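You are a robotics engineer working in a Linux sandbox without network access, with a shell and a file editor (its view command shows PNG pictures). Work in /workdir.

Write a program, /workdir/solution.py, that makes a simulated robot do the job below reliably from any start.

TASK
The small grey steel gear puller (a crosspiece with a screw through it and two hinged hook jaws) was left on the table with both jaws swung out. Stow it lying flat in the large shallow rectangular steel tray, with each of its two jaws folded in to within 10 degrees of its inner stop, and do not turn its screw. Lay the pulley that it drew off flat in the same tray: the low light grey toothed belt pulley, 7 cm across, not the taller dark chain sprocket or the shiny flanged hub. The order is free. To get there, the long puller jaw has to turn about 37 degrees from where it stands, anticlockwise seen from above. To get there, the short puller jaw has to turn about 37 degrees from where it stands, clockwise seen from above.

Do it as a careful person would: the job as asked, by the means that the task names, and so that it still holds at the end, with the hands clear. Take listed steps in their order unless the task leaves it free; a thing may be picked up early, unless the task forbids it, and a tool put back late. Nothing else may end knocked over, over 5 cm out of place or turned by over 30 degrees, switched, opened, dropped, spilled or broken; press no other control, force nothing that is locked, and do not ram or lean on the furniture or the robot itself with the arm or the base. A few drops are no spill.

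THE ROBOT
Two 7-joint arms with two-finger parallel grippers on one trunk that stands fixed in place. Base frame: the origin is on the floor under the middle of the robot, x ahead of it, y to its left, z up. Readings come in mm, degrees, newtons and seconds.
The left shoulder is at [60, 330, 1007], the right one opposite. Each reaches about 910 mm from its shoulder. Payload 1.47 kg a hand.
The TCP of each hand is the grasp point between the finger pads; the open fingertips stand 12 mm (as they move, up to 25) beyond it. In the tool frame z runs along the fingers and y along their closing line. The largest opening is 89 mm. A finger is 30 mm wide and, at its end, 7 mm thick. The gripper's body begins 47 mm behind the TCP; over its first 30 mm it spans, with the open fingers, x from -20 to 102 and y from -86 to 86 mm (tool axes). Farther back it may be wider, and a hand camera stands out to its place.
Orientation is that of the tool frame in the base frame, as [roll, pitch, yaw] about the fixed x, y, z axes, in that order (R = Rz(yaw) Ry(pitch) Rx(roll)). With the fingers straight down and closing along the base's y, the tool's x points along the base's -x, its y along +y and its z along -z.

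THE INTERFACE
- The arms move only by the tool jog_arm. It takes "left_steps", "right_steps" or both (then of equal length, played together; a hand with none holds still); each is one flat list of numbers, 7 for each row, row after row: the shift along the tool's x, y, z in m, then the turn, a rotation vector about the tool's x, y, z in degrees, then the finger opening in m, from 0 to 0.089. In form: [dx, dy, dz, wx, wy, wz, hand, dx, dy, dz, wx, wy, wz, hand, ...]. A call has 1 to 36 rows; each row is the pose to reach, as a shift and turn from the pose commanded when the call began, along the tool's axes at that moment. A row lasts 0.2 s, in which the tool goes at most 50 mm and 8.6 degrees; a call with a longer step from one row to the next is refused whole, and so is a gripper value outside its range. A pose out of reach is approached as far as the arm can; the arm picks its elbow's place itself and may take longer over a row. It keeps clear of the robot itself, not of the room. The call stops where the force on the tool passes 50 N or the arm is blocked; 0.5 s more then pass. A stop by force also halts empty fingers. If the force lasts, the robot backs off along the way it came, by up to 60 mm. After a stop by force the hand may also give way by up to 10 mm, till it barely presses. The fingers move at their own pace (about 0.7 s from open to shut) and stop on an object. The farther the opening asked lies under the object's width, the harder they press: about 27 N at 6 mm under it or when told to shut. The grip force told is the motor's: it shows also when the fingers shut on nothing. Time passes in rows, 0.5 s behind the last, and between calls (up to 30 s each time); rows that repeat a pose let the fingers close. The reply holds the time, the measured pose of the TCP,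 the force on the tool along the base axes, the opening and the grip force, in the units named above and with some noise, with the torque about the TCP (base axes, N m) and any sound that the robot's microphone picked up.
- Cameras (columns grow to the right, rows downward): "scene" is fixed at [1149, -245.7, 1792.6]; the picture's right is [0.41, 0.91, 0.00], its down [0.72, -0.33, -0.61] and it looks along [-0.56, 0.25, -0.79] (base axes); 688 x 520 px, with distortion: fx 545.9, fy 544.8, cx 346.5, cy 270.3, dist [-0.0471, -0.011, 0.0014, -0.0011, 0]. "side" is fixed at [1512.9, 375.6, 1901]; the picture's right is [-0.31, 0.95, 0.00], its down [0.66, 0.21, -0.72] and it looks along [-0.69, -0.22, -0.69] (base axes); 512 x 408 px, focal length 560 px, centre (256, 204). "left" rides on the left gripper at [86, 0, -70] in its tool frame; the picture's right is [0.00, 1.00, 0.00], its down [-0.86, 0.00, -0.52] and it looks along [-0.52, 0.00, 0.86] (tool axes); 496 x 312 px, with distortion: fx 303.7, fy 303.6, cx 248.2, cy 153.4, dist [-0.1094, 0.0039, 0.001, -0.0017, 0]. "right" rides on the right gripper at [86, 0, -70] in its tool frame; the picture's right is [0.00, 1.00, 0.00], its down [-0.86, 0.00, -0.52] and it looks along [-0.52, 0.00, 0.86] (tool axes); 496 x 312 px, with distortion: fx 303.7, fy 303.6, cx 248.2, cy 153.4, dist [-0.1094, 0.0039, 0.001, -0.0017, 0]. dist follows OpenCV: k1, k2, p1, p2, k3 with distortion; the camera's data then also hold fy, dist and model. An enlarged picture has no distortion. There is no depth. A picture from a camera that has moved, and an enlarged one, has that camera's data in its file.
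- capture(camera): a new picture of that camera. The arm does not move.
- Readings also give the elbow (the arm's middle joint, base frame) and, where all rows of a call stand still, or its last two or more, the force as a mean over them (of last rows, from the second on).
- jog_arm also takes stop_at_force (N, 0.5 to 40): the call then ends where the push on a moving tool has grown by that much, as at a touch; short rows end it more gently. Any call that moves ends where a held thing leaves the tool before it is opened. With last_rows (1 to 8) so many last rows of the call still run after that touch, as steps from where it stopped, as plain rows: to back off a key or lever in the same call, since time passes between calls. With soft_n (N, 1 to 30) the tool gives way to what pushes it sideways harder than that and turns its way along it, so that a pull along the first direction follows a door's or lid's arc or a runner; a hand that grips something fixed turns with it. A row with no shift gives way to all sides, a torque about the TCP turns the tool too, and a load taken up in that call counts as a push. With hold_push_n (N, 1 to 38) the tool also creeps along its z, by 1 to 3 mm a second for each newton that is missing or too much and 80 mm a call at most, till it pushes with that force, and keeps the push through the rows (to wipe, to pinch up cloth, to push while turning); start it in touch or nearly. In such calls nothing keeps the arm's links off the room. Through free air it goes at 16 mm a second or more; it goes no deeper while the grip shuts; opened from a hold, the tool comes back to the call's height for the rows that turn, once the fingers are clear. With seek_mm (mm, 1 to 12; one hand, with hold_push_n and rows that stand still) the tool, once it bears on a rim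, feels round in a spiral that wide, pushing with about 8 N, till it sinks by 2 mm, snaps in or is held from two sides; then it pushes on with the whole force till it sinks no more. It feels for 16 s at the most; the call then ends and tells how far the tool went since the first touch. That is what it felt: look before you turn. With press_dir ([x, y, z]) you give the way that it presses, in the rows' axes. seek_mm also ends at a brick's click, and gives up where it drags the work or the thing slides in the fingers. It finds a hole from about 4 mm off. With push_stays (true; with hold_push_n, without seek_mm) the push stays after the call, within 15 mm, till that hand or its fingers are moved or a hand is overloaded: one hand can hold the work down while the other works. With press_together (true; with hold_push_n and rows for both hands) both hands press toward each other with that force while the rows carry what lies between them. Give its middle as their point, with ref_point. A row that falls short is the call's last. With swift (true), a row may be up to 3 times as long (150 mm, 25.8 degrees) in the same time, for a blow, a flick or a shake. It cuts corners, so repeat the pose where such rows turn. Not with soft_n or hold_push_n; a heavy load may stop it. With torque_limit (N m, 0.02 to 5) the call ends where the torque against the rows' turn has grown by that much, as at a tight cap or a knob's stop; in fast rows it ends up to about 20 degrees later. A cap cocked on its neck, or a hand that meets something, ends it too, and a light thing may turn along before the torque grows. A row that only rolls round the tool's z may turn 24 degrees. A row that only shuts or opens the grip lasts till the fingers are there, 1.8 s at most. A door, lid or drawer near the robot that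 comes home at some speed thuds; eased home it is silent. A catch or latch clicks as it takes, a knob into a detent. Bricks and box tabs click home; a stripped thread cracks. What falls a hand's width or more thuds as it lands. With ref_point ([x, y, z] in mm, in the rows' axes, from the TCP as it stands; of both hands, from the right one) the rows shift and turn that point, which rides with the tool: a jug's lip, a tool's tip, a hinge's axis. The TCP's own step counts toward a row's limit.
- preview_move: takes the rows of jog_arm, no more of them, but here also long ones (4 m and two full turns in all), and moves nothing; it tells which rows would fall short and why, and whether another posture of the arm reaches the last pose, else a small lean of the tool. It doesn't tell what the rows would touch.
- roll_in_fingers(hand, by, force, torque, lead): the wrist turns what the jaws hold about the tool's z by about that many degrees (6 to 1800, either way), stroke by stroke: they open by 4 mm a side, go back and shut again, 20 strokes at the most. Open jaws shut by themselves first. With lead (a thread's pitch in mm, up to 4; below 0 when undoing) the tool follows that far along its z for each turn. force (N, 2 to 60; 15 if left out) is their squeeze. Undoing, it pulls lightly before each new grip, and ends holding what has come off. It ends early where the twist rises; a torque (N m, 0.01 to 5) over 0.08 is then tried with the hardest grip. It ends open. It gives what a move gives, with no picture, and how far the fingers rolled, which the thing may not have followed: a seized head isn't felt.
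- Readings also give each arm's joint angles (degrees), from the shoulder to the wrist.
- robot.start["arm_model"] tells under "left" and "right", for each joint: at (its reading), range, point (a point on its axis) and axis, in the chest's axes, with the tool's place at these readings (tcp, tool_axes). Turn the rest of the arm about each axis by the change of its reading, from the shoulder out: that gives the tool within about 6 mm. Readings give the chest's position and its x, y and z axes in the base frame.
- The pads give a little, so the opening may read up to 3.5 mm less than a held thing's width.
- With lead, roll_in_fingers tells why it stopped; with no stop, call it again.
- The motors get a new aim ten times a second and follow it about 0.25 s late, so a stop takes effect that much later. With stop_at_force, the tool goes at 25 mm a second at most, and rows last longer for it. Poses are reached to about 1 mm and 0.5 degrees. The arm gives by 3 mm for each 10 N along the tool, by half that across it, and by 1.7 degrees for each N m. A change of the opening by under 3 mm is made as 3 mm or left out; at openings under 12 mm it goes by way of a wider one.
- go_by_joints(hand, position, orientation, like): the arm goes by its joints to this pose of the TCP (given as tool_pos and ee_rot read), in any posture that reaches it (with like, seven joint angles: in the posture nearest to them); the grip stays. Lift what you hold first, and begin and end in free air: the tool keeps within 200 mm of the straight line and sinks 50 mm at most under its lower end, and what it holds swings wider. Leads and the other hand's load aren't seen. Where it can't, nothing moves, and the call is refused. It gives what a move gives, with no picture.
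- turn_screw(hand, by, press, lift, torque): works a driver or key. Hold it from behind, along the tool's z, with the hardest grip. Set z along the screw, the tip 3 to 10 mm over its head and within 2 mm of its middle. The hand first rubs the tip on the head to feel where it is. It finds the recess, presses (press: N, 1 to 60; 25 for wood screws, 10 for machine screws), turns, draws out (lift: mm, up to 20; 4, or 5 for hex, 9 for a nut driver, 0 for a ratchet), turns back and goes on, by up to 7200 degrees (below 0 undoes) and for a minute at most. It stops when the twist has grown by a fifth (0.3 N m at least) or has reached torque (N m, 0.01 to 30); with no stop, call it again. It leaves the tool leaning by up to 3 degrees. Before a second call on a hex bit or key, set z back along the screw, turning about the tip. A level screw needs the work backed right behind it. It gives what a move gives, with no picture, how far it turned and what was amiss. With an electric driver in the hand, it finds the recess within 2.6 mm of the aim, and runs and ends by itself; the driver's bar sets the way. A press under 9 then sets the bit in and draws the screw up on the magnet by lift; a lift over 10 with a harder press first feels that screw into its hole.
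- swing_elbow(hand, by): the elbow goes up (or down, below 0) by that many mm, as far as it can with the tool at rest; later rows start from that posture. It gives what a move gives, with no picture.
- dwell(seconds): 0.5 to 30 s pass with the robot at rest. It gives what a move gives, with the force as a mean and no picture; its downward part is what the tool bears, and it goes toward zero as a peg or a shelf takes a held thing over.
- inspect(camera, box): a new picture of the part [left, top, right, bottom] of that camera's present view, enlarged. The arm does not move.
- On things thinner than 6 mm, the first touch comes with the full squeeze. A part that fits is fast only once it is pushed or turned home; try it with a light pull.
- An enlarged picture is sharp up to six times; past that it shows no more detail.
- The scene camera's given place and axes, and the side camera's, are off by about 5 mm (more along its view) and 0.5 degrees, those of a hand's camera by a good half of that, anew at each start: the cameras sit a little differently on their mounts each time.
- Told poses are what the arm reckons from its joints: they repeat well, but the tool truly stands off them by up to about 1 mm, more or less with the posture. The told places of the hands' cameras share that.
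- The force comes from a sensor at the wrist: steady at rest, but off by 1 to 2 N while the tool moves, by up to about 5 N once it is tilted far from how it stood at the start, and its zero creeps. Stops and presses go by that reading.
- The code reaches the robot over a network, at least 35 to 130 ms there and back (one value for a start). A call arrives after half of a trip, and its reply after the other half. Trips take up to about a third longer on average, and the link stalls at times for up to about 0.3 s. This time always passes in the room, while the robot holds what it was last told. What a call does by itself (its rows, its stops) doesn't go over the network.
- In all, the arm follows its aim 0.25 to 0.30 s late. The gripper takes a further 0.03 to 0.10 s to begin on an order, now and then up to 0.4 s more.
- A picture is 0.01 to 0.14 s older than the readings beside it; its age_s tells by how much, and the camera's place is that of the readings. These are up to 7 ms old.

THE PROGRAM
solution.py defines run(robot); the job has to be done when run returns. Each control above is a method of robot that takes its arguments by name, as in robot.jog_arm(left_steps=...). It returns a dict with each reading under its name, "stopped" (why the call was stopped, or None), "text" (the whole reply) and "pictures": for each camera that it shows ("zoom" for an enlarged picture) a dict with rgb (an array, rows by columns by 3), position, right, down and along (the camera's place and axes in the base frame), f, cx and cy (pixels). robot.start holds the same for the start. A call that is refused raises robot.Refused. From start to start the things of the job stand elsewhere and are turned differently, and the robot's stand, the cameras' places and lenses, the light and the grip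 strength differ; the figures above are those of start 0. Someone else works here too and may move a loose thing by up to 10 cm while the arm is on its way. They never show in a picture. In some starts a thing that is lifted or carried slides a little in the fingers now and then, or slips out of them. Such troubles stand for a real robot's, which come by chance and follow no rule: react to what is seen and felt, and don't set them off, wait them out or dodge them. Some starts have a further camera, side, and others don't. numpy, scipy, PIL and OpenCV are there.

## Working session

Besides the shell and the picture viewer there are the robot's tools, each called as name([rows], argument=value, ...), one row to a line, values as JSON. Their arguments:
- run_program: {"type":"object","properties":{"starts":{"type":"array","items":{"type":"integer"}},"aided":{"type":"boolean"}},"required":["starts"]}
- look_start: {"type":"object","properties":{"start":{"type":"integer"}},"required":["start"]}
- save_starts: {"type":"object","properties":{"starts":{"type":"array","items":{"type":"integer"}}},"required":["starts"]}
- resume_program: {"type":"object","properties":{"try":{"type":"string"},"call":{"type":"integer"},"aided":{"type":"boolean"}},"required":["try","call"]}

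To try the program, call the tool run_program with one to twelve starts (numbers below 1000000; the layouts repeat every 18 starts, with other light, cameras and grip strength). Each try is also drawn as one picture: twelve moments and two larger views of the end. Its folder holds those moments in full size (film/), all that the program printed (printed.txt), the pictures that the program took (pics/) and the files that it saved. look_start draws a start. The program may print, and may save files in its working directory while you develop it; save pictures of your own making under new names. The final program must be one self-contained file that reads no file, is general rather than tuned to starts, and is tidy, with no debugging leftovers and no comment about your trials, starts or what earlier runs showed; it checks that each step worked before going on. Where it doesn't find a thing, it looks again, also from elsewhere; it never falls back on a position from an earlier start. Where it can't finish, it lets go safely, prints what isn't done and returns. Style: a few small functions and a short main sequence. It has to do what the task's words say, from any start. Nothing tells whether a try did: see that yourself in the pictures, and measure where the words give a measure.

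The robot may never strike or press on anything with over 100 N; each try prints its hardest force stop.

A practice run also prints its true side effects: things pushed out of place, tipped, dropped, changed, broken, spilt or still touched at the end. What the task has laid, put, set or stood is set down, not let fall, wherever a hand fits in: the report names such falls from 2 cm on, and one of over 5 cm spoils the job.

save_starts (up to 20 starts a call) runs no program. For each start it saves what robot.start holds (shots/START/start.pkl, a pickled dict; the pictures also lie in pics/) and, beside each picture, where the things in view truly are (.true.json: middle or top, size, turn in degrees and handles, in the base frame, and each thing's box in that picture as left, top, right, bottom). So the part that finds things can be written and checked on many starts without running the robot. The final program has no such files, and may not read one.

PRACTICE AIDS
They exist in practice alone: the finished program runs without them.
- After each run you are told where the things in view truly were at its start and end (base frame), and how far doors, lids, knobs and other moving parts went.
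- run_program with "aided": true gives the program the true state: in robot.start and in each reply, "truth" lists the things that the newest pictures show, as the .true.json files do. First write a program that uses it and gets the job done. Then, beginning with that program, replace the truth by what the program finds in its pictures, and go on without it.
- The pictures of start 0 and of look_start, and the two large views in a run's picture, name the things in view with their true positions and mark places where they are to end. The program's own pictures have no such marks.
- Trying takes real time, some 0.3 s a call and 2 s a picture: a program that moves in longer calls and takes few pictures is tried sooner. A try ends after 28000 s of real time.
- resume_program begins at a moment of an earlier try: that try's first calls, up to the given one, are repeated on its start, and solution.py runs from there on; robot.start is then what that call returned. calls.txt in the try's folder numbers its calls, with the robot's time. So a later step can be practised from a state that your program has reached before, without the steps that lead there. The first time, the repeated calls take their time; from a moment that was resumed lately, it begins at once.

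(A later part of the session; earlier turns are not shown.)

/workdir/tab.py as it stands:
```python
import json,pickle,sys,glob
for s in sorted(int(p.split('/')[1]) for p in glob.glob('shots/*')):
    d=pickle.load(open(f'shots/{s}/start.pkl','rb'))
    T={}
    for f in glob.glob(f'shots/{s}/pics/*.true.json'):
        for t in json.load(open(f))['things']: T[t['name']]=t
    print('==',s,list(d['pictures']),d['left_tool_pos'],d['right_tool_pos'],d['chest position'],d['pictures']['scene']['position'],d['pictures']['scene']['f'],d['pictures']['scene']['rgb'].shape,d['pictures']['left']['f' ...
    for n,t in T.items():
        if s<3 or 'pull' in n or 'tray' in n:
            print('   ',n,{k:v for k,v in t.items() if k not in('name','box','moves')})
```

```bash
cd /workdir && cat dev/hook.py mk.sh; ls runs; python3 tab.py
```

```text
# ======== development hook
import pickle as _pk, time as _tm, builtins as _bi
_log = open('log.txt', 'w'); _T = {}; _views = []; _n = [0]; _t0 = _tm.time()
np.set_printoptions(precision=2, suppress=True, linewidth=220, legacy='1.25')
def _f(x):
    if isinstance(x, (complex, np.complexfloating)): return f'({x.real:.1f},{x.imag:.1f})'
    if isinstance(x, (float, np.floating)): return f'{x:.2f}'
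    if isinstance(x, Arm): return x.side
    if isinstance(x, Thing): return x.name
    if isinstance(x, View): return f'v{x.idx}'
    if isinstance(x, (Workplace, HeightMap, Room)): return ''
    if isinstance(x, (list, tuple)): return '[' + ' '.join(map(_f, x[:8])) + ']'
    return str(x)
def _say(*a):
    _bi.print(f'{_tm.time()-_t0:4.0f}s #{_n[0]}', *map(_f, a), file=_log, flush=True)
def print(*a):
    _bi.print(f'#{_n[0]}', *a); _say('!!', *a)
def _tr():
    g = _T.get; o = ''
    for n, k in (('two-jaw gear puller', 'puller'), ('toothed timing pulley', 'pulley'), ('stainless drip tray', 'tray')):
        if g(n): o += f" {k} {[int(v) for v in g(n)['centre']]} y{g(n)['yaw']:.0f} t{g(n)['tilt']}"
    return o + ' jaws/screw ' + str([g(n, {}).get('now') for n in ('long puller jaw', 'short puller jaw', 'puller forcing screw')])
class _Rob:
    def __init__(s, r): s.r = r; s.start = r.start; s.Refused = r.Refused; s.last = ''; s.note(r.start)
    def note(s, rep):
        for t in rep.get('truth', []): _T[t['name']] = t
        if _T and _tr() != s.last: s.last = _tr(); _say('   TRUE', s.last)
    def __getattr__(s, name):
        def call(**kw):
            _n[0] += 1
            rep = getattr(s.r, name)(**kw)
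            if name == 'jog_arm':
                side = 'left' if 'left_steps' in kw else 'right'
                odd = [l for l in rep['text'].split('\n') if not l.startswith(('left_', 'right_', 'chest', 't:')) and 'joints allow' not in l and 'mean' not in l]
                _say('     jog', side[0], len(kw[side+'_steps'])//7, kw.get('stop_at_force', ''), 't', rep['t'], rep[side+'_tool_pos'], rep[side+'_ee_rot'], 'w', rep[side+'_grip_width'], rep[side+'_grasp_force'], 'F', rep[side+'_wrist_force'], 'q', str([round(q) for q in rep[side+'_joint angles']]), *(['ODD', str(odd)] if odd else []))
            s.note(rep)
            return rep
        return call
def _wrapf(name, pre=False):
    f = globals().get(name)
    if f is None: return
    def g(*a, **k):
        if pre: _say('>', name, *a)
        r = f(*a, **k)
        if not pre: _say(name, *(a if name != 'fit_mount' else [sum(len(m[2]) for m in a[0])]), '->', r)
        return r
    globals()[name] = g
for _x in ('sightings', 'measure_jaws', 'plan_move', 'plan_fold', 'fit_mount', 'tray_has_stayed', 'look_for'): _wrapf(_x)
for _x in ('survey', 'pick_up', 'set_down', 'fold_jaws', 'recover'): _wrapf(_x, True)
_rf = refine
def refine(views, *a, **k):
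    r = _rf(views, *a, **k)
    if len(views) == 1: _say('refine1', views, *a, '->', r)
    return r
_vi = View.__init__
def _vinit(s, pic, arm):
    _vi(s, pic, arm); s.idx = len(_views); s.side = arm.side; s.truth = dict(_T); s.call = _n[0]; _views.append(s)
View.__init__ = _vinit
_W = []; _wi = Workplace.__init__
def _winit(s, r): _wi(s, r); _W.append(s)
Workplace.__init__ = _winit
_run = run
def run(robot):
    try: _run(_Rob(robot))
    finally:
        _pk.dump(dict(views=[v.__dict__ for v in _views], clutter=_W[0].clutter.astype(np.uint8), bench=_W[0].bench, start={k: v for k, v in robot.start.items() if k != 'pictures'}), open('views.pkl', 'wb'))
#!/bin/bash
cd /workdir
if [ "$1" = clean ]; then cp dev/main.py solution.py; else cat dev/main.py dev/hook.py $1 > solution.py; fi
python3 -m py_compile solution.py && (cd dev; python3 -c "import main")
002_start0
003_start0
005_start8
006_start15
006_start16
006_start17
006_start7
007_start0
== 0 ['scene', 'right', 'left', 'side'] [386.4, 255.7, 1105.8] [376.8, -106.6, 1136.1] [-0.0, 0.0, 1007.1] [1149.  -245.7 1792.6] 545.9 (520, 688, 3) 303.7
    two-jaw gear puller {'centre': [667.0, 116.0, 871.0], 'size': [36.0, 74.0, 22.0], 'yaw': -56.0, 'tilt': 0, 'foot_top_z': [860.0, 881.0]}
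    drip tray {'top': [604.0, -337.0, 864.0], 'size': [206.0, 286.0], 'yaw': 122.0}
    long puller jaw {'centre': [655.0, 69.0, 868.0], 'axis': [0.0, 0.0, -1.0], 'pivot': [646.0, 90.0, 868.0], 'now': 35.0, 'shut_open': [-4.0, 45.0]}
    short puller jaw {'centre': [711.0, 103.0, 868.0], 'axis': [0.0, 0.0, 1.0], 'pivot': [698.0, 123.0, 868.0], 'now': 35.0, 'shut_open': [-4.0, 45.0]}
    toothed timing pulley {'centre': [708.0, 446.0, 873.0], 'size': [71.0, 71.0, 26.0], 'yaw': -104.0, 'tilt': 0, 'foot_top_z': [860.0, 886.0]}
    pitted thin-wall tube {'centre': [542.0, 304.0, 925.0], 'size': [46.0, 46.0, 131.0], 'yaw': 0.0, 'tilt': 0, 'foot_top_z': [860.0, 991.0]}
    black step pulley {'centre': [528.0, 224.0, 888.0], 'size': [106.0, 106.0, 57.0], 'yaw': 0.0, 'tilt': 0, 'foot_top_z': [860.0, 917.0]}
    split coupling cover {'centre': [524.0, -40.0, 892.0], 'size': [102.0, 102.0, 64.0], 'yaw': 0.0, 'tilt': 0, 'foot_top_z': [860.0, 924.0]}
    wide steel tube {'centre': [630.0, 310.0, 924.0], 'size': [51.0, 51.0, 127.0], 'yaw': 0.0, 'tilt': 0, 'foot_top_z': [860.0, 987.0]}
    flanged chain sprocket {'centre': [631.0, 223.0, 887.0], 'size': [87.0, 87.0, 54.0], 'yaw': 0.0, 'tilt': 0, 'foot_top_z': [860.0, 914.0]}
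    puller forcing screw {'centre': [639.0, 157.0, 868.0], 'handles': [[626.0, 175.0, 868.0]], 'axis': [0.56, -0.83, 0.0], 'pivot': [673.0, 106.0, 868.0], 'now': 1440.0, 'shut_open': [0.0, 6912.0]}
    seamed steel pipe {'centre': [712.0, 303.0, 925.0], 'size': [37.0, 37.0, 130.0], 'yaw': 0.0, 'tilt': 0, 'foot_top_z': [860.0, 990.0]}
    dark v-belt sheave {'centre': [648.0, -46.0, 872.0], 'size': [87.0, 87.0, 24.0], 'yaw': 0.0, 'tilt': 0, 'foot_top_z': [860.0, 884.0]}
    polished stepped shaft {'centre': [673.0, 22.0, 873.0], 'size': [344.0, 27.0, 27.0], 'yaw': 0.0, 'tilt': 6, 'foot_top_z': [859.0, 888.0]}
    stainless drip tray {'centre': [604.0, -337.0, 870.0], 'size': [220.0, 300.0, 20.0], 'yaw': 122.0, 'tilt': 0, 'foot_top_z': [860.0, 880.0]}
    narrow rusty pipe {'centre': [788.0, 305.0, 925.0], 'size': [31.0, 31.0, 131.0], 'yaw': 0.0, 'tilt': 0, 'foot_top_z': [860.0, 991.0]}
== 1 ['scene', 'right', 'left', 'side'] [357.9, 158.9, 1165.1] [353.3, -169.2, 1170.0] [-0.1, -0.2, 1007.1] [1263.4  120.9 1666.5] 610.3 (520, 688, 3) 303.7
    two-jaw gear puller {'centre': [681.0, 61.0, 871.0], 'size': [36.0, 74.0, 22.0], 'yaw': -65.0, 'tilt': 0, 'foot_top_z': [860.0, 881.0]}
    drip tray {'top': [653.0, -355.0, 864.0], 'size': [206.0, 286.0], 'yaw': -45.0}
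    long puller jaw {'centre': [662.0, 17.0, 868.0], 'axis': [0.0, 0.0, -1.0], 'pivot': [656.0, 38.0, 868.0], 'now': 35.0, 'shut_open': [-4.0, 45.0]}
    short puller jaw {'centre': [723.0, 40.0, 868.0], 'axis': [0.0, 0.0, 1.0], 'pivot': [714.0, 63.0, 868.0], 'now': 35.0, 'shut_open': [-4.0, 45.0]}
    toothed timing pulley {'centre': [645.0, 355.0, 873.0], 'size': [71.0, 71.0, 26.0], 'yaw': 160.0, 'tilt': 0, 'foot_top_z': [860.0, 886.0]}
    pitted thin-wall tube {'centre': [542.0, 254.0, 925.0], 'size': [46.0, 46.0, 131.0], 'yaw': 0.0, 'tilt': 0, 'foot_top_z': [860.0, 991.0]}
    black step pulley {'centre': [528.0, 174.0, 888.0], 'size': [106.0, 106.0, 57.0], 'yaw': 0.0, 'tilt': 0, 'foot_top_z': [860.0, 917.0]}
    split coupling cover {'centre': [524.0, -90.0, 892.0], 'size': [102.0, 102.0, 64.0], 'yaw': 0.0, 'tilt': 0, 'foot_top_z': [860.0, 924.0]}
    wide steel tube {'centre': [630.0, 260.0, 924.0], 'size': [51.0, 51.0, 127.0], 'yaw': 0.0, 'tilt': 0, 'foot_top_z': [860.0, 987.0]}
    flanged chain sprocket {'centre': [631.0, 173.0, 887.0], 'size': [87.0, 87.0, 54.0], 'yaw': 0.0, 'tilt': 0, 'foot_top_z': [860.0, 914.0]}
    dark v-belt sheave {'centre': [648.0, -96.0, 872.0], 'size': [87.0, 87.0, 24.0], 'yaw': 0.0, 'tilt': 0, 'foot_top_z': [860.0, 884.0]}
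    puller forcing screw {'centre': [661.0, 105.0, 868.0], 'handles': [[651.0, 126.0, 868.0]], 'axis': [0.42, -0.91, 0.0], 'pivot': [686.0, 50.0, 868.0], 'now': 1440.0, 'shut_open': [0.0, 6912.0]}
    seamed steel pipe {'centre': [712.0, 253.0, 925.0], 'size': [37.0, 37.0, 130.0], 'yaw': 0.0, 'tilt': 0, 'foot_top_z': [860.0, 990.0]}
== 2 ['scene', 'right', 'left', 'side'] [341.6, 191.4, 1121.8] [371.5, -122.8, 1148.8] [0.0, -0.1, 1007.2] [1040.8  597.5 1671.1] 493.1 (520, 688, 3) 303.7
    two-jaw gear puller {'centre': [667.0, 116.0, 871.0], 'size': [36.0, 74.0, 22.0], 'yaw': -56.0, 'tilt': 0, 'foot_top_z': [860.0, 881.0]}
    drip tray {'top': [650.0, -323.0, 864.0], 'size': [206.0, 286.0], 'yaw': 109.0}
    long puller jaw {'centre': [655.0, 69.0, 868.0], 'axis': [0.0, 0.0, -1.0], 'pivot': [646.0, 90.0, 868.0], 'now': 35.0, 'shut_open': [-4.0, 45.0]}
    short puller jaw {'centre': [711.0, 103.0, 868.0], 'axis': [0.0, 0.0, 1.0], 'pivot': [698.0, 123.0, 868.0], 'now': 35.0, 'shut_open': [-4.0, 45.0]}
    toothed timing pulley {'centre': [800.0, 427.0, 873.0], 'size': [71.0, 71.0, 26.0], 'yaw': 87.0, 'tilt': 0, 'foot_top_z': [860.0, 886.0]}
    pitted thin-wall tube {'centre': [542.0, 304.0, 925.0], 'size': [46.0, 46.0, 131.0], 'yaw': 0.0, 'tilt': 0, 'foot_top_z': [860.0, 991.0]}
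    black step pulley {'centre': [528.0, 224.0, 888.0], 'size': [106.0, 106.0, 57.0], 'yaw': 0.0, 'tilt': 0, 'foot_top_z': [860.0, 917.0]}
    split coupling cover {'centre': [524.0, -40.0, 892.0], 'size': [102.0, 102.0, 64.0], 'yaw': 0.0, 'tilt': 0, 'foot_top_z': [860.0, 924.0]}
    wide steel tube {'centre': [630.0, 310.0, 924.0], 'size': [51.0, 51.0, 127.0], 'yaw': 0.0, 'tilt': 0, 'foot_top_z': [860.0, 987.0]}
    flanged chain sprocket {'centre': [631.0, 223.0, 887.0], 'size': [87.0, 87.0, 54.0], 'yaw': 0.0, 'tilt': 0, 'foot_top_z': [860.0, 914.0]}
    puller forcing screw {'centre': [639.0, 157.0, 868.0], 'handles': [[626.0, 175.0, 868.0]], 'axis': [0.56, -0.83, 0.0], 'pivot': [673.0, 106.0, 868.0], 'now': 1440.0, 'shut_open': [0.0, 6912.0]}
    dark v-belt sheave {'centre': [648.0, -46.0, 872.0], 'size': [87.0, 87.0, 24.0], 'yaw': 0.0, 'tilt': 0, 'foot_top_z': [860.0, 884.0]}
    seamed steel pipe {'centre': [712.0, 303.0, 925.0], 'size': [37.0, 37.0, 130.0], 'yaw': 0.0, 'tilt': 0, 'foot_top_z': [860.0, 990.0]}
    polished stepped shaft {'centre': [673.0, 22.0, 873.0], 'size': [344.0, 27.0, 27.0], 'yaw': 0.0, 'tilt': 6, 'foot_top_z': [859.0, 888.0]}
    stainless drip tray {'centre': [650.0, -323.0, 870.0], 'size': [220.0, 300.0, 20.0], 'yaw': 109.0, 'tilt': 0, 'foot_top_z': [860.0, 880.0]}
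== 3 ['scene', 'right', 'left', 'side'] [376.1, 270.2, 1092.9] [372.3, -120.9, 1087.1] [-0.0, -0.0, 1007.0] [1042.7  561.1 1572. ] 686.4 (520, 688, 3) 303.7
    two-jaw gear puller {'centre': [595.0, 110.0, 871.0], 'size': [36.0, 74.0, 22.0], 'yaw': -58.0, 'tilt': 0, 'foot_top_z': [860.0, 881.0]}
    drip tray {'top': [585.0, -291.0, 864.0], 'size': [206.0, 286.0], 'yaw': -64.0}
    long puller jaw {'centre': [581.0, 64.0, 868.0], 'axis': [0.0, 0.0, -1.0], 'pivot': [573.0, 85.0, 868.0], 'now': 34.8, 'shut_open': [-4.0, 45.0]}
    short puller jaw {'centre': [639.0, 95.0, 868.0], 'axis': [0.0, 0.0, 1.0], 'pivot': [627.0, 116.0, 868.0], 'now': 35.0, 'shut_open': [-4.0, 45.0]}
    toothed timing pulley {'centre': [577.0, 395.0, 873.0], 'size': [71.0, 71.0, 26.0], 'yaw': -172.0, 'tilt': 0, 'foot_top_z': [860.0, 886.0]}
    black step pulley {'centre': [528.0, 224.0, 888.0], 'size': [106.0, 106.0, 57.0], 'yaw': 0.0, 'tilt': 0, 'foot_top_z': [860.0, 917.0]}
    puller forcing screw {'centre': [569.0, 152.0, 868.0], 'handles': [[557.0, 171.0, 868.0]], 'axis': [0.53, -0.85, 0.0], 'pivot': [601.0, 100.0, 868.0], 'now': 1440.0, 'shut_open': [0.0, 6912.0]}
    stainless drip tray {'centre': [585.0, -291.0, 870.0], 'size': [220.0, 300.0, 20.0], 'yaw': -64.0, 'tilt': 0, 'foot_top_z': [860.0, 880.0]}
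== 4 ['scene', 'right', 'left', 'side'] [357.1, 161.4, 1120.6] [383.2, -82.3, 1115.0] [0.1, -0.0, 1007.0] [1299.5  390.5 1499.7] 653.7 (520, 688, 3) 303.7
    two-jaw gear puller {'centre': [667.0, 116.0, 871.0], 'size': [36.0, 74.0, 22.0], 'yaw': -56.0, 'tilt': 0, 'foot_top_z': [860.0, 881.0]}
    drip tray {'top': [674.0, -273.0, 864.0], 'size': [206.0, 286.0], 'yaw': 92.0}
    long puller jaw {'centre': [655.0, 69.0, 868.0], 'axis': [0.0, 0.0, -1.0], 'pivot': [646.0, 90.0, 868.0], 'now': 35.0, 'shut_open': [-4.0, 45.0]}
    short puller jaw {'centre': [711.0, 103.0, 868.0], 'axis': [0.0, 0.0, 1.0], 'pivot': [698.0, 123.0, 868.0], 'now': 35.0, 'shut_open': [-4.0, 45.0]}
    toothed timing pulley {'centre': [758.0, 392.0, 873.0], 'size': [71.0, 71.0, 26.0], 'yaw': -66.0, 'tilt': 0, 'foot_top_z': [860.0, 886.0]}
    black step pulley {'centre': [528.0, 224.0, 888.0], 'size': [106.0, 106.0, 57.0], 'yaw': 0.0, 'tilt': 0, 'foot_top_z': [860.0, 917.0]}
    puller forcing screw {'centre': [639.0, 157.0, 868.0], 'handles': [[626.0, 175.0, 868.0]], 'axis': [0.56, -0.83, 0.0], 'pivot': [673.0, 106.0, 868.0], 'now': 1440.0, 'shut_open': [0.0, 6912.0]}
    stainless drip tray {'centre': [674.0, -273.0, 870.0], 'size': [220.0, 300.0, 20.0], 'yaw': 92.0, 'tilt': 0, 'foot_top_z': [860.0, 880.0]}
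== 5 ['scene', 'right', 'left', 'side'] [337.2, 199.6, 1116.6] [365.8, -139.2, 1084.4] [0.1, 0.1, 1007.0] [1325.1 -154.  1489.1] 686.4 (520, 688, 3) 303.7
    two-jaw gear puller {'centre': [620.0, 108.0, 871.0], 'size': [36.0, 74.0, 22.0], 'yaw': -29.0, 'tilt': 0, 'foot_top_z': [860.0, 881.0]}
    drip tray {'top': [527.0, -321.0, 864.0], 'size': [206.0, 286.0], 'yaw': -172.0}
    long puller jaw {'centre': [631.0, 61.0, 868.0], 'axis': [0.0, 0.0, -1.0], 'pivot': [613.0, 75.0, 868.0], 'now': 35.0, 'shut_open': [-4.0, 45.0]}
    short puller jaw {'centre': [666.0, 117.0, 868.0], 'axis': [0.0, 0.0, 1.0], 'pivot': [645.0, 129.0, 868.0], 'now': 35.0, 'shut_open': [-4.0, 45.0]}
    toothed timing pulley {'centre': [782.0, 122.0, 873.0], 'size': [71.0, 71.0, 26.0], 'yaw': 124.0, 'tilt': 0, 'foot_top_z': [860.0, 886.0]}
    black step pulley {'centre': [528.0, 224.0, 888.0], 'size': [106.0, 106.0, 57.0], 'yaw': 0.0, 'tilt': 0, 'foot_top_z': [860.0, 917.0]}
    stainless drip tray {'centre': [527.0, -321.0, 870.0], 'size': [220.0, 300.0, 20.0], 'yaw': -172.0, 'tilt': 0, 'foot_top_z': [860.0, 880.0]}
    puller forcing screw {'centre': [577.0, 131.0, 868.0], 'handles': [[557.0, 142.0, 868.0]], 'axis': [0.88, -0.48, 0.0], 'pivot': [630.0, 102.0, 868.0], 'now': 1440.0, 'shut_open': [0.0, 6912.0]}
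== 6 ['scene', 'right', 'left', 'side'] [340.9, 192.2, 1158.3] [384.5, -73.0, 1159.2] [0.1, 0.2, 1007.0] [ 743.   681.9 1687.4] 506.1 (520, 688, 3) 303.7
    two-jaw gear puller {'centre': [667.0, 166.0, 871.0], 'size': [36.0, 74.0, 22.0], 'yaw': -56.0, 'tilt': 0, 'foot_top_z': [860.0, 881.0]}
    drip tray {'top': [593.0, -292.0, 864.0], 'size': [206.0, 286.0], 'yaw': -86.0}
    long puller jaw {'centre': [655.0, 119.0, 868.0], 'axis': [0.0, 0.0, -1.0], 'pivot': [646.0, 140.0, 868.0], 'now': 35.0, 'shut_open': [-4.0, 45.0]}
    short puller jaw {'centre': [711.0, 153.0, 868.0], 'axis': [0.0, 0.0, 1.0], 'pivot': [698.0, 173.0, 868.0], 'now': 35.0, 'shut_open': [-4.0, 45.0]}
    toothed timing pulley {'centre': [642.0, 451.0, 873.0], 'size': [71.0, 71.0, 26.0], 'yaw': -27.0, 'tilt': 0, 'foot_top_z': [860.0, 886.0]}
    black step pulley {'centre': [528.0, 274.0, 888.0], 'size': [106.0, 106.0, 57.0], 'yaw': 0.0, 'tilt': 0, 'foot_top_z': [860.0, 917.0]}
    puller forcing screw {'centre': [639.0, 207.0, 868.0], 'handles': [[626.0, 225.0, 868.0]], 'axis': [0.56, -0.83, 0.0], 'pivot': [673.0, 156.0, 868.0], 'now': 1440.0, 'shut_open': [0.0, 6912.0]}
    stainless drip tray {'centre': [593.0, -292.0, 870.0], 'size': [220.0, 300.0, 20.0], 'yaw': -86.0, 'tilt': 0, 'foot_top_z': [860.0, 880.0]}
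== 7 ['scene', 'right', 'left', 'side'] [415.7, 449.2, 1104.3] [462.0, 24.6, 1089.2] [-0.0, 0.1, 1007.0] [ 752.2 -199.7 1701.5] 527.6 (520, 688, 3) 303.7
    two-jaw gear puller {'centre': [452.0, 537.0, 871.0], 'size': [36.0, 74.0, 22.0], 'yaw': 18.0, 'tilt': 0, 'foot_top_z': [860.0, 881.0]}
    drip tray {'top': [801.0, 279.0, 864.0], 'size': [206.0, 286.0], 'yaw': 53.0}
    long puller jaw {'centre': [493.0, 512.0, 868.0], 'axis': [0.0, 0.0, -1.0], 'pivot': [471.0, 509.0, 868.0], 'now': 35.0, 'shut_open': [-4.0, 45.0]}
    short puller jaw {'centre': [476.0, 576.0, 868.0], 'axis': [0.0, 0.0, 1.0], 'pivot': [453.0, 569.0, 868.0], 'now': 35.0, 'shut_open': [-4.0, 45.0]}
    toothed timing pulley {'centre': [371.0, 441.0, 873.0], 'size': [71.0, 71.0, 26.0], 'yaw': -31.0, 'tilt': 0, 'foot_top_z': [860.0, 886.0]}
    puller forcing screw {'centre': [405.0, 521.0, 868.0], 'handles': [[383.0, 514.0, 868.0]], 'axis': [0.95, 0.31, 0.0], 'pivot': [463.0, 540.0, 868.0], 'now': 1440.0, 'shut_open': [0.0, 6912.0]}
    black step pulley {'centre': [285.0, 532.0, 888.0], 'size': [106.0, 106.0, 57.0], 'yaw': 45.0, 'tilt': 0, 'foot_top_z': [860.0, 917.0]}
== 8 ['scene', 'right', 'left', 'side'] [356.4, 162.0, 1111.2] [376.3, -106.3, 1155.7] [0.2, 0.1, 1007.0] [1242.  -315.7 1450.7] 655.0 (520, 688, 3) 303.7
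    two-jaw gear puller {'centre': [667.0, 116.0, 871.0], 'size': [36.0, 74.0, 22.0], 'yaw': -56.0, 'tilt': 0, 'foot_top_z': [860.0, 881.0]}
    drip tray {'top': [590.0, -285.0, 864.0], 'size': [206.0, 286.0], 'yaw': -90.0}
    long puller jaw {'centre': [655.0, 69.0, 868.0], 'axis': [0.0, 0.0, -1.0], 'pivot': [646.0, 90.0, 868.0], 'now': 35.0, 'shut_open': [-4.0, 45.0]}
    short puller jaw {'centre': [711.0, 103.0, 868.0], 'axis': [0.0, 0.0, 1.0], 'pivot': [698.0, 123.0, 868.0], 'now': 35.0, 'shut_open': [-4.0, 45.0]}
    toothed timing pulley {'centre': [713.0, 228.0, 873.0], 'size': [71.0, 71.0, 26.0], 'yaw': 0.0, 'tilt': 0, 'foot_top_z': [860.0, 886.0]}
    black step pulley {'centre': [528.0, 224.0, 888.0], 'size': [106.0, 106.0, 57.0], 'yaw': 0.0, 'tilt': 0, 'foot_top_z': [860.0, 917.0]}
    puller forcing screw {'centre': [639.0, 157.0, 868.0], 'handles': [[626.0, 175.0, 868.0]], 'axis': [0.56, -0.83, 0.0], 'pivot': [673.0, 106.0, 868.0], 'now': 1440.0, 'shut_open': [0.0, 6912.0]}
    stainless drip tray {'centre': [590.0, -285.0, 870.0], 'size': [220.0, 300.0, 20.0], 'yaw': -90.0, 'tilt': 0, 'foot_top_z': [860.0, 880.0]}
== 9 ['scene', 'right', 'left', 'side'] [395.1, 241.2, 1065.2] [458.1, -72.1, 1150.7] [-0.1, -0.1, 1007.0] [1117.9  353.3 1796.3] 658.2 (520, 688, 3) 303.7
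    two-jaw gear puller {'centre': [667.0, 166.0, 871.0], 'size': [36.0, 74.0, 22.0], 'yaw': -56.0, 'tilt': 0, 'foot_top_z': [860.0, 881.0]}
    drip tray {'top': [656.0, -269.0, 864.0], 'size': [206.0, 286.0], 'yaw': 41.0}
    long puller jaw {'centre': [655.0, 119.0, 868.0], 'axis': [0.0, 0.0, -1.0], 'pivot': [646.0, 140.0, 868.0], 'now': 35.0, 'shut_open': [-4.0, 45.0]}
    short puller jaw {'centre': [711.0, 153.0, 868.0], 'axis': [0.0, 0.0, 1.0], 'pivot': [698.0, 173.0, 868.0], 'now': 35.0, 'shut_open': [-4.0, 45.0]}
    toothed timing pulley {'centre': [706.0, 482.0, 873.0], 'size': [71.0, 71.0, 26.0], 'yaw': 53.0, 'tilt': 0, 'foot_top_z': [860.0, 886.0]}
    black step pulley {'centre': [528.0, 274.0, 888.0], 'size': [106.0, 106.0, 57.0], 'yaw': 0.0, 'tilt': 0, 'foot_top_z': [860.0, 917.0]}
    puller forcing screw {'centre': [639.0, 207.0, 868.0], 'handles': [[626.0, 225.0, 868.0]], 'axis': [0.56, -0.83, 0.0], 'pivot': [673.0, 156.0, 868.0], 'now': 1440.0, 'shut_open': [0.0, 6912.0]}
    stainless drip tray {'centre': [656.0, -269.0, 870.0], 'size': [220.0, 300.0, 20.0], 'yaw': 41.0, 'tilt': 0, 'foot_top_z': [860.0, 880.0]}
== 10 ['scene', 'right', 'left', 'side'] [335.0, 202.6, 1124.3] [383.7, -79.4, 1073.1] [-0.1, -0.1, 1006.9] [1084.1 -121.5 1704.4] 587.1 (520, 688, 3) 303.7
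    two-jaw gear puller {'centre': [667.0, 166.0, 871.0], 'size': [36.0, 74.0, 22.0], 'yaw': -56.0, 'tilt': 0, 'foot_top_z': [860.0, 881.0]}
    drip tray {'top': [717.0, -272.0, 864.0], 'size': [206.0, 286.0], 'yaw': 172.0}
    long puller jaw {'centre': [655.0, 119.0, 868.0], 'axis': [0.0, 0.0, -1.0], 'pivot': [646.0, 140.0, 868.0], 'now': 35.0, 'shut_open': [-4.0, 45.0]}
    short puller jaw {'centre': [711.0, 153.0, 868.0], 'axis': [0.0, 0.0, 1.0], 'pivot': [698.0, 173.0, 868.0], 'now': 35.0, 'shut_open': [-4.0, 45.0]}
    toothed timing pulley {'centre': [554.0, 163.0, 873.0], 'size': [71.0, 71.0, 26.0], 'yaw': 159.0, 'tilt': 0, 'foot_top_z': [860.0, 886.0]}
    black step pulley {'centre': [528.0, 274.0, 888.0], 'size': [106.0, 106.0, 57.0], 'yaw': 0.0, 'tilt': 0, 'foot_top_z': [860.0, 917.0]}
    puller forcing screw {'centre': [639.0, 207.0, 868.0], 'handles': [[626.0, 225.0, 868.0]], 'axis': [0.56, -0.83, 0.0], 'pivot': [673.0, 156.0, 868.0], 'now': 1440.0, 'shut_open': [0.0, 6912.0]}
    stainless drip tray {'centre': [717.0, -272.0, 870.0], 'size': [220.0, 300.0, 20.0], 'yaw': 172.0, 'tilt': 0, 'foot_top_z': [860.0, 880.0]}
== 11 ['scene', 'right', 'left', 'side'] [350.1, 174.7, 1124.1] [385.3, -73.4, 1069.4] [0.2, -0.1, 1007.1] [1344.   -44.6 1441.1] 670.0 (520, 688, 3) 303.7
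    two-jaw gear puller {'centre': [717.0, 166.0, 871.0], 'size': [36.0, 74.0, 22.0], 'yaw': -56.0, 'tilt': 0, 'foot_top_z': [860.0, 881.0]}
    drip tray {'top': [726.0, -245.0, 864.0], 'size': [206.0, 286.0], 'yaw': 23.0}
    long puller jaw {'centre': [705.0, 119.0, 868.0], 'axis': [0.0, 0.0, -1.0], 'pivot': [696.0, 140.0, 868.0], 'now': 35.0, 'shut_open': [-4.0, 45.0]}
    short puller jaw {'centre': [761.0, 153.0, 868.0], 'axis': [0.0, 0.0, 1.0], 'pivot': [748.0, 173.0, 868.0], 'now': 35.0, 'shut_open': [-4.0, 45.0]}
    toothed timing pulley {'centre': [613.0, 159.0, 873.0], 'size': [71.0, 71.0, 26.0], 'yaw': 138.0, 'tilt': 0, 'foot_top_z': [860.0, 886.0]}
    black step pulley {'centre': [578.0, 274.0, 888.0], 'size': [106.0, 106.0, 57.0], 'yaw': 0.0, 'tilt': 0, 'foot_top_z': [860.0, 917.0]}
    puller forcing screw {'centre': [689.0, 207.0, 868.0], 'handles': [[676.0, 225.0, 868.0]], 'axis': [0.56, -0.83, 0.0], 'pivot': [723.0, 156.0, 868.0], 'now': 1440.0, 'shut_open': [0.0, 6912.0]}
    stainless drip tray {'centre': [726.0, -245.0, 870.0], 'size': [220.0, 300.0, 20.0], 'yaw': 23.0, 'tilt': 0, 'foot_top_z': [860.0, 880.0]}
== 12 ['scene', 'right', 'left', 'side'] [371.2, 125.2, 1165.7] [418.4, -197.6, 1088.5] [0.1, 0.1, 1007.0] [1163.1  196.2 1601.9] 665.7 (520, 688, 3) 303.7
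    two-jaw gear puller {'centre': [667.0, 66.0, 871.0], 'size': [36.0, 74.0, 22.0], 'yaw': -56.0, 'tilt': 0, 'foot_top_z': [860.0, 881.0]}
    drip tray {'top': [778.0, -400.0, 864.0], 'size': [206.0, 286.0], 'yaw': -2.0}
    long puller jaw {'centre': [655.0, 19.0, 868.0], 'axis': [0.0, 0.0, -1.0], 'pivot': [646.0, 40.0, 868.0], 'now': 35.0, 'shut_open': [-4.0, 45.0]}
    short puller jaw {'centre': [711.0, 53.0, 868.0], 'axis': [0.0, 0.0, 1.0], 'pivot': [698.0, 73.0, 868.0], 'now': 35.0, 'shut_open': [-4.0, 45.0]}
    toothed timing pulley {'centre': [713.0, 178.0, 873.0], 'size': [71.0, 71.0, 26.0], 'yaw': 0.0, 'tilt': 0, 'foot_top_z': [860.0, 886.0]}
    black step pulley {'centre': [528.0, 174.0, 888.0], 'size': [106.0, 106.0, 57.0], 'yaw': 0.0, 'tilt': 0, 'foot_top_z': [860.0, 917.0]}
    puller forcing screw {'centre': [639.0, 107.0, 868.0], 'handles': [[626.0, 125.0, 868.0]], 'axis': [0.56, -0.83, 0.0], 'pivot': [673.0, 56.0, 868.0], 'now': 1440.0, 'shut_open': [0.0, 6912.0]}
== 13 ['scene', 'right', 'left', 'side'] [409.0, 216.5, 1092.2] [373.7, -117.0, 1171.6] [-0.2, -0.1, 1006.9] [ 945.  -586.1 1610.3] 686.4 (520, 688, 3) 303.7
    two-jaw gear puller {'centre': [582.0, 115.0, 871.0], 'size': [36.0, 74.0, 22.0], 'yaw': -84.0, 'tilt': 1, 'foot_top_z': [860.0, 882.0]}
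    drip tray {'top': [574.0, -320.0, 864.0], 'size': [206.0, 286.0], 'yaw': -57.0}
    long puller jaw {'centre': [550.0, 79.0, 868.0], 'axis': [0.0, 0.02, -1.0], 'pivot': [551.0, 101.0, 868.0], 'now': 35.0, 'shut_open': [-4.0, 45.0]}
    short puller jaw {'centre': [615.0, 82.0, 868.0], 'axis': [0.0, -0.02, 1.0], 'pivot': [614.0, 106.0, 868.0], 'now': 35.0, 'shut_open': [-4.0, 45.0]}
    toothed timing pulley {'centre': [690.0, 116.0, 873.0], 'size': [71.0, 71.0, 26.0], 'yaw': -90.0, 'tilt': 0, 'foot_top_z': [860.0, 886.0]}
    black step pulley {'centre': [528.0, 224.0, 888.0], 'size': [106.0, 106.0, 57.0], 'yaw': 0.0, 'tilt': 0, 'foot_top_z': [860.0, 917.0]}
    puller forcing screw {'centre': [577.0, 163.0, 870.0], 'handles': [[574.0, 186.0, 870.0]], 'axis': [0.11, -0.99, -0.02], 'pivot': [583.0, 103.0, 869.0], 'now': 1440.0, 'shut_open': [0.0, 6912.0]}
    stainless drip tray {'centre': [574.0, -320.0, 870.0], 'size': [220.0, 300.0, 20.0], 'yaw': -57.0, 'tilt': 0, 'foot_top_z': [860.0, 880.0]}
== 14 ['scene', 'right', 'left', 'side'] [348.0, 178.7, 1099.6] [378.9, -99.5, 1091.5] [0.1, -0.0, 1007.1] [ 842.5  517.1 1629.1] 581.1 (520, 688, 3) 303.7
    two-jaw gear puller {'centre': [686.0, 169.0, 871.0], 'size': [36.0, 74.0, 22.0], 'yaw': -85.0, 'tilt': 0, 'foot_top_z': [860.0, 881.0]}
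    drip tray {'top': [607.0, -273.0, 864.0], 'size': [206.0, 286.0], 'yaw': -101.0}
    long puller jaw {'centre': [653.0, 134.0, 868.0], 'axis': [0.0, 0.0, -1.0], 'pivot': [655.0, 156.0, 868.0], 'now': 35.0, 'shut_open': [-4.0, 45.0]}
    short puller jaw {'centre': [719.0, 135.0, 868.0], 'axis': [0.0, 0.0, 1.0], 'pivot': [718.0, 160.0, 868.0], 'now': 35.0, 'shut_open': [-4.0, 45.0]}
    toothed timing pulley {'centre': [713.0, 278.0, 873.0], 'size': [71.0, 71.0, 26.0], 'yaw': 0.0, 'tilt': 0, 'foot_top_z': [860.0, 886.0]}
    black step pulley {'centre': [528.0, 274.0, 888.0], 'size': [106.0, 106.0, 57.0], 'yaw': 0.0, 'tilt': 0, 'foot_top_z': [860.0, 917.0]}
    stainless drip tray {'centre': [607.0, -273.0, 870.0], 'size': [220.0, 300.0, 20.0], 'yaw': -101.0, 'tilt': 0, 'foot_top_z': [860.0, 880.0]}
    puller forcing screw {'centre': [682.0, 217.0, 868.0], 'handles': [[679.0, 240.0, 868.0]], 'axis': [0.09, -1.0, 0.0], 'pivot': [687.0, 157.0, 868.0], 'now': 1440.0, 'shut_open': [0.0, 6912.0]}
== 15 ['scene', 'right', 'left', 'side'] [410.9, 366.5, 1154.6] [391.3, -20.3, 1141.6] [-0.0, -0.1, 1007.3] [1034.5  353.5 1572.6] 584.9 (520, 688, 3) 303.7
    two-jaw gear puller {'centre': [479.0, 193.0, 871.0], 'size': [36.0, 74.0, 22.0], 'yaw': -19.0, 'tilt': 0, 'foot_top_z': [860.0, 881.0]}
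    drip tray {'top': [552.0, -223.0, 864.0], 'size': [206.0, 286.0], 'yaw': 88.0}
    long puller jaw {'centre': [497.0, 149.0, 868.0], 'axis': [0.0, 0.0, -1.0], 'pivot': [478.0, 159.0, 868.0], 'now': 33.1, 'shut_open': [-4.0, 45.0]}
    short puller jaw {'centre': [523.0, 209.0, 868.0], 'axis': [0.0, 0.0, 1.0], 'pivot': [500.0, 218.0, 868.0], 'now': 35.0, 'shut_open': [-4.0, 45.0]}
    toothed timing pulley {'centre': [705.0, 205.0, 873.0], 'size': [71.0, 71.0, 26.0], 'yaw': 35.0, 'tilt': 0, 'foot_top_z': [860.0, 886.0]}
    black step pulley {'centre': [528.0, 324.0, 888.0], 'size': [106.0, 106.0, 57.0], 'yaw': 0.0, 'tilt': 0, 'foot_top_z': [860.0, 917.0]}
    puller forcing screw {'centre': [432.0, 209.0, 868.0], 'handles': [[411.0, 216.0, 868.0]], 'axis': [0.95, -0.33, 0.0], 'pivot': [490.0, 189.0, 868.0], 'now': 1440.0, 'shut_open': [0.0, 6912.0]}
    stainless drip tray {'centre': [552.0, -223.0, 870.0], 'size': [220.0, 300.0, 20.0], 'yaw': 88.0, 'tilt': 0, 'foot_top_z': [860.0, 880.0]}
== 16 ['scene', 'right', 'left', 'side'] [335.6, 201.4, 1161.6] [374.7, -113.3, 1089.6] [-0.1, 0.2, 1007.1] [1186.7 -460.7 1504.6] 637.7 (520, 688, 3) 303.7
    two-jaw gear puller {'centre': [717.0, 168.0, 871.0], 'size': [36.0, 74.0, 22.0], 'yaw': -40.0, 'tilt': 0, 'foot_top_z': [860.0, 881.0]}
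    drip tray {'top': [560.0, -269.0, 864.0], 'size': [206.0, 286.0], 'yaw': -78.0}
    long puller jaw {'centre': [718.0, 119.0, 868.0], 'axis': [0.0, 0.0, -1.0], 'pivot': [704.0, 137.0, 868.0], 'now': 35.0, 'shut_open': [-4.0, 45.0]}
    short puller jaw {'centre': [764.0, 167.0, 868.0], 'axis': [0.0, 0.0, 1.0], 'pivot': [746.0, 183.0, 868.0], 'now': 35.0, 'shut_open': [-4.0, 45.0]}
    toothed timing pulley {'centre': [583.0, 460.0, 873.0], 'size': [71.0, 71.0, 26.0], 'yaw': -160.0, 'tilt': 0, 'foot_top_z': [860.0, 886.0]}
    stainless drip tray {'centre': [560.0, -269.0, 870.0], 'size': [220.0, 300.0, 20.0], 'yaw': -78.0, 'tilt': 0, 'foot_top_z': [860.0, 880.0]}
    black step pulley {'centre': [528.0, 274.0, 888.0], 'size': [106.0, 106.0, 57.0], 'yaw': 0.0, 'tilt': 0, 'foot_top_z': [860.0, 917.0]}
== 17 ['scene', 'right', 'left', 'side'] [397.5, 236.4, 1067.0] [374.2, -117.4, 1067.5] [-0.0, -0.0, 1007.0] [1086.5 -688.1 1571.9] 599.0 (520, 688, 3) 303.7
    two-jaw gear puller {'centre': [765.0, 122.0, 871.0], 'size': [36.0, 74.0, 22.0], 'yaw': -92.0, 'tilt': 0, 'foot_top_z': [860.0, 881.0]}
    drip tray {'top': [556.0, -348.0, 864.0], 'size': [206.0, 286.0], 'yaw': -79.0}
    long puller jaw {'centre': [727.0, 91.0, 868.0], 'axis': [0.0, 0.0, -1.0], 'pivot': [732.0, 112.0, 868.0], 'now': 35.0, 'shut_open': [-4.0, 45.0]}
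    short puller jaw {'centre': [793.0, 85.0, 868.0], 'axis': [0.0, 0.0, 1.0], 'pivot': [795.0, 109.0, 868.0], 'now': 35.0, 'shut_open': [-4.0, 45.0]}
    toothed timing pulley {'centre': [816.0, 399.0, 873.0], 'size': [71.0, 71.0, 26.0], 'yaw': -155.0, 'tilt': 0, 'foot_top_z': [860.0, 886.0]}
    black step pulley {'centre': [528.0, 224.0, 888.0], 'size': [106.0, 106.0, 57.0], 'yaw': 0.0, 'tilt': 0, 'foot_top_z': [860.0, 917.0]}
    stainless drip tray {'centre': [556.0, -348.0, 870.0], 'size': [220.0, 300.0, 20.0], 'yaw': -79.0, 'tilt': 0, 'foot_top_z': [860.0, 880.0]}
    puller forcing screw {'centre': [766.0, 171.0, 868.0], 'handles': [[766.0, 193.0, 868.0]], 'axis': [-0.03, -1.0, 0.0], 'pivot': [764.0, 110.0, 868.0], 'now': 1440.0, 'shut_open': [0.0, 6912.0]}
```

```bash
cd /workdir; sed -n 303,568p dev/main.py
```

```text
    rows, columns = np.indices(shift.shape)
    valid = (shift >= least) & seen_a & seen_b[rows, np.clip(columns - shift, 0, columns.max()).astype(int)]
    heights = a.height * shift * cell / (base + shift * cell)
    return np.where(valid, heights, np.nan).astype(np.float32), places[0, 0], step


def search(views, thing, count):
    """The likeliest poses (place, yaw) of a thing anywhere in these views."""
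    spots = np.array([view.place for view in views])
    rows, columns = (fft.next_fast_len(int((np.ptp(part) + 700) / thing.cell)) for part in (spots.imag, spots.real))
    places = complex(spots.real.min() - 350, spots.imag.min() - 350) + thing.cell * lattice(range(columns), range(rows))
    points, normals, heights, dark = thing.outline.T
    mosaic, cover = np.zeros((2, rows, columns), np.complex64), np.full(places.shape, 0.5, np.float32)
    for view in views:
        slope, seen = view.slopes(places, heights.real.mean(), 0.7)
        mosaic += [slope, slope * slope]
        cover += seen
    spectrum = fft.fft2(mosaic / cover)
    best, best_yaw = np.full(places.shape, -1.0), np.zeros(places.shape)
    for yaw in thing.yaws:
        cells, facing = np.round(points * turn(yaw) / thing.cell), normals * turn(yaw)
        pattern = np.zeros_like(mosaic)
        for layer, weights in zip(pattern, (dark * facing, (1 - dark) * facing ** 2)):
            np.add.at(layer, (cells.imag.astype(int), cells.real.astype(int)), weights)
        score = fft.ifft2((spectrum * fft.fft2(pattern).conj()).sum(0)).real / len(points)
        best_yaw[score > best] = yaw
        best = np.maximum(best, score)
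    poses = []
    for _ in range(count):
        peak = np.unravel_index(best.argmax(), best.shape)
        poses.append((places[peak], best_yaw[peak]))
        best[abs(places - places[peak]) < 25] = -1
    return poses


def outline_scorer(views, thing, near):
    """A function that tells, from 0 to 1, how well an outline laid near that place fits the views."""
    cell, level = thing.cell / 3, thing.outline[:, 2].real.mean()
    steps = np.arange(-1, 1, cell / (abs(thing.outline[:, 0]).max() + 30)) * (abs(thing.outline[:, 0]).max() + 30)
    places = near + lattice(steps, steps)
    fields = [(view.place, view.height, *view.slopes(places, level, 1.0)) for view in views]

    def score(outline, place, yaw, base):
        points, normals, heights, dark = outline.T
        total = in_sight = 0
        for eye, eye_height, slope, seen in fields:
            cast = eye + (place + points * turn(yaw) - eye) * (eye_height - level) / (eye_height - heights.real - base)
            cells = (cast - places[0, 0]) / cell
            across = ndimage.map_coordinates(slope, [cells.imag, cells.real], order=1) / (normals * turn(yaw))
            total += (dark * across + (1 - dark) * across ** 2).real.sum()
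            in_sight += np.count_nonzero(ndimage.map_coordinates(seen, [cells.imag, cells.real], order=0))
        return total / max(in_sight, len(outline) * min(0.8, 0.15 * len(views) ** 2))
    return score


Sighting = namedtuple('Sighting', 'score place yaw base')


def refine(views, thing, place, yaw):
    """Fit a thing's outline closely, from a rough pose. Two views or more also give the height of its base."""
    score = outline_scorer(views, thing, place)

    def pose(x):
        return place + complex(x[0], x[1]), yaw + x[2] * (not thing.is_round), thing.base + x[3] * (len(views) > 1)

    fit = minimize(lambda x: -score(thing.outline, *pose(x)), np.zeros(4), method='Nelder-Mead',
                   options={'initial_simplex': 1.5 * np.eye(5, 4, -1), 'xatol': 0.05, 'fatol': 1e-4, 'maxfev': 300})
    return Sighting(-fit.fun, *pose(fit.x))


def sightings(views, thing, count):
    """The best fits of a thing in these views, best first."""
    fits = []
    for place, yaw in search(views, thing, count):
        nearest = sorted(views, key=lambda view: abs(view.place - place))[:4]
        fits.append(refine(nearest, thing, place, yaw))
    return sorted(fits, key=lambda fit: -fit.score)


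def measure_jaws(views, puller):
    score = outline_scorer(views, puller, puller.place)
    angles = np.arange(JAW_STOP - 2, JAW_WIDEST + 2, 0.5)
    return [max(angles, key=lambda angle: score(puller.jaw_outline(index, angle), puller.place, puller.yaw, puller.base))
            for index in (0, 1)]


# ---------------------------------------------------------------- the arms

class Arm:
    def __init__(self, robot, side):
        self.robot, self.side = robot, side
        model = robot.start['arm_model'][side]
        self.shoulder = np.add(model['point'][0], robot.start['chest position'])
        self.outward = np.sign(self.shoulder[1])
        self.mount, self.marks = np.zeros(6), []
        self.opening, self.load = OPEN, None
        self.read(robot.start)
        # Count the heading from the middle of the last joint's range, so that no turn crosses its ends.
        rough = self.bearing(flat(self.position)) + model['at'][6] * model['axis'][6][2]
        heading = rough + wrap(np.angle(flat(self.axes[:, 0]), deg=True) - rough)
        self.angles = np.array([heading, 0.0, 0.0])

    def read(self, reply):
        self.position = np.array(reply[self.side + '_tool_pos'], float)
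        self.axes = Rotation.from_euler('xyz', reply[self.side + '_ee_rot'], degrees=True).as_matrix()
        self.width = reply[self.side + '_grip_width']

    def bearing(self, place):
        return np.angle(place - flat(self.shoulder), deg=True)

    def stretch(self, position, axes):
        """The least distance from shoulder to wrist with the tool at this pose."""
        to_wrist = position - WRIST_BACK * axes[:, 2] - self.shoulder
        along = to_wrist @ axes[:, 2]
        return np.hypot(along, np.sqrt(np.maximum((to_wrist ** 2).sum(-1) - along ** 2, 0)) - WRIST_OFFSET)

    def within_reach(self, position, axes):
        """These tool axes, leant away from the shoulder as far as it takes to reach the position."""
        hinge = xyz(-1j * turn(self.bearing(flat(position))), -BENCH_TOP)
        nudge = Rotation.from_rotvec(0.5 * hinge, degrees=True).as_matrix()
        for _ in range(70):
            if self.stretch(position, axes) <= ARM_LENGTH:
                break
            axes = nudge @ axes
        return axes

    def row(self, position, axes, opening):
        shift = self.axes.T @ (position - self.position) / 1000
        return [*shift, *Rotation.from_matrix(self.axes.T @ axes).as_rotvec(degrees=True), opening / 1000]

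    def play(self, rows, **options):
        """Run rows; tell whether they were stopped."""
        reply = self.robot.jog_arm(**{self.side + '_steps': [float(x) for row in rows for x in row]}, **options)
        self.read(reply)
        return bool(reply['stopped'])

    def path(self, position, angles, stride):
        """Poses, one for each row, along the straight way from the present pose."""
        shares = np.linspace(0, 1, 240)[:, None]
        points = self.position + shares * (position - self.position)
        wanted = self.angles + shares * (angles - self.angles)
        turns = Rotation.from_matrix([self.within_reach(p, hand_axes(*a)) for p, a in zip(points, wanted)])
        offset = (Rotation.from_matrix(self.axes) * turns[0].inv()).as_rotvec()
        turns = Rotation.from_rotvec((1 - shares) * offset) * turns
        effort = np.cumsum(np.maximum(np.linalg.norm(np.diff(points, axis=0), axis=1) / stride,
                                      np.degrees((turns[1:] * turns[:-1].inv()).magnitude()) / 7))
        picks = 1 + np.searchsorted(effort, np.arange(0.5, effort[-1] - 0.1, 0.9))
        return [(points[k], turns[k].as_matrix(), wanted[k]) for k in (*picks.tolist(), len(points) - 1)]

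    def move(self, position, angles=None, touch=None):
        """Go straight to a pose. With touch, stop at that force and tell whether it came to that."""
        bearing = self.bearing(flat(position))
        angles = self.angles if angles is None else np.array([bearing + wrap(angles[0] - bearing), *angles[1:]])
        path = self.path(position, angles, 5 if touch else 30 if self.load else 45)
        for first in range(0, len(path), 20):
            part = path[first:first + 20]
            stopped = self.play([self.row(p, axes, self.opening) for p, axes, _ in part + part[-1:]],
                                **({'stop_at_force': touch} if touch else {}))
            self.angles = min(part, key=lambda pose: np.linalg.norm(pose[0] - self.position)
                              + 100 * np.linalg.norm(pose[1] - self.axes))[2]
            if self.load and self.width < self.load.width - 10:
                lost, self.load = self.load, None
                lost.place = flat(self.position)
                raise Trouble(f'the {lost.name} slipped out of the fingers')
            if stopped and touch:
                return True
            if stopped or np.linalg.norm(self.position - part[-1][0]) > 8:
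                raise Trouble(f'the {self.side} hand was held up on its way')
        return False

    def set_fingers(self, opening):
        self.opening = opening
        self.play([self.row(self.position, self.axes, opening)] * 4)

    def parts_in_view(self):
        """Corners of what hides the bench from the hand's own camera: the fingers and their load."""
        y, z = self.width / 2, fingertip(self.width)
        profile = [(y - 4, z + 4), (y + 11, z + 4), (y - 4, z - 44), (y + 20, z - 32), (y + 28, z - 52)]
        parts = [[(x, side * across, along) for x in (-19, 19) for across, along in profile] for side in (-1, 1)]
        if self.load:
            ahead = 40 if self.load.is_round else 85
            parts.append(list(product((-80, ahead), (-45, 45), (z - 25, z + 5))))
        return [self.position + np.array(part) @ self.axes.T for part in parts]

    def snap(self):
        return View(self.robot.capture(camera=self.side)['pictures'][self.side], self)

    def viewpoint(self, place, height, lean=CAMERA_LEAN, swivel=0.0):
        """The pose of the tool that puts its camera over a place."""
        angles = (self.bearing(place) + swivel, lean, 0.0)
        return xyz(place, height) - hand_axes(*angles) @ CAMERA, angles

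    def rest_pose(self):
        return xyz(flat(self.shoulder) + 280, 300), (0.0, 0.0, 0.0)


# ---------------------------------------------------------------- the height map

def map_cells(places):
    cells = (places - MAP_CORNER) / MAP_CELL + 0.5 + 0.5j
    return (np.clip(cells.imag.astype(int), 0, MAP_SHAPE[0] - 1), np.clip(cells.real.astype(int), 0, MAP_SHAPE[1] - 1))


def map_patch(corners, margin=0):
    """The cells of the map inside a polygon or within a margin of it."""
    polygon = np.column_stack(map_cells(np.array(corners))[::-1]).astype(np.int32)
    patch = cv2.fillPoly(np.zeros(MAP_SHAPE, np.uint8), [polygon], 1)
    return cv2.polylines(patch, [polygon], True, 1, 1 + int(2 * margin / MAP_CELL)) > 0


class HeightMap:
    """Votes of stereo pairs on where there is a surface and where there is air."""

    def __init__(self):
        self.surface, self.air = np.zeros((2, len(MAP_LEVELS), *MAP_SHAPE), np.uint8)

    def add(self, a, b):
        heights, corner, step = stereo(a, b)
        (top, bottom), (left, right) = map_cells(a.place + np.array([-330 - 330j, 330 + 330j]))
        first = MAP_CORNER + MAP_CELL * complex(left, top)
        for k, level in enumerate(MAP_LEVELS):
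            spread = a.height / (a.height - level)
            gain, shift = MAP_CELL * spread / step, (a.place + (first - a.place) * spread - corner) / step
            warp = np.array([[gain.real, -gain.imag, shift.real], [gain.imag, gain.real, shift.imag]])
            met = cv2.warpAffine(heights, warp, (int(right - left), int(bottom - top)), borderValue=np.nan,
                                 flags=cv2.WARP_INVERSE_MAP | cv2.INTER_NEAREST)
            self.surface[k, top:bottom, left:right] += abs(met - level) <= 4
            self.air[k, top:bottom, left:right] += met < level - 4

    def solid(self, k):
        solid = (self.surface[k] >= 2) & (self.surface[k] > self.air[k] // 2)
        _, labels, stats, _ = cv2.connectedComponentsWithStats(solid.astype(np.uint8))
        return solid & (stats[labels, cv2.CC_STAT_AREA] >= 20)

    def heights(self):
        heights = np.zeros(MAP_SHAPE, np.float32)
        for k, level in enumerate(MAP_LEVELS):
            heights[self.solid(k)] = level
        return heights

    def bench(self):
        """The bench top: the hull of the stretches in which a surface was seen at its height."""
        level = cv2.blur((self.solid(0) | self.solid(1)).astype(np.float32), (21, 21)) > 0.7
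        bench = np.zeros(MAP_SHAPE, np.uint8)
        if level.any():
            cv2.fillConvexPoly(bench, cv2.convexHull(cv2.findNonZero(level.astype(np.uint8))), 1)
        return bench > 0


class Room:
    """The level distance to the nearest obstacle, from any point over the bench."""

    def __init__(self, heights):
        self.gaps = np.array([np.minimum(MAP_CELL * cv2.distanceTransform(
            (heights < max(level, LEAST_OBSTACLE)).astype(np.uint8), cv2.DIST_L2, 5), 255).astype(np.uint8)
            for level in (*MAP_LEVELS, np.inf)])

    def gap(self, places, heights=0.0):
        levels = np.clip(np.asarray(heights) / 4 - 0.5, 0, len(MAP_LEVELS)).astype(int)
        return self.gaps[(levels, *map_cells(places))].astype(float)


# ---------------------------------------------------------------- looking around

class Workplace:
    """The arms and all that they have seen."""
```

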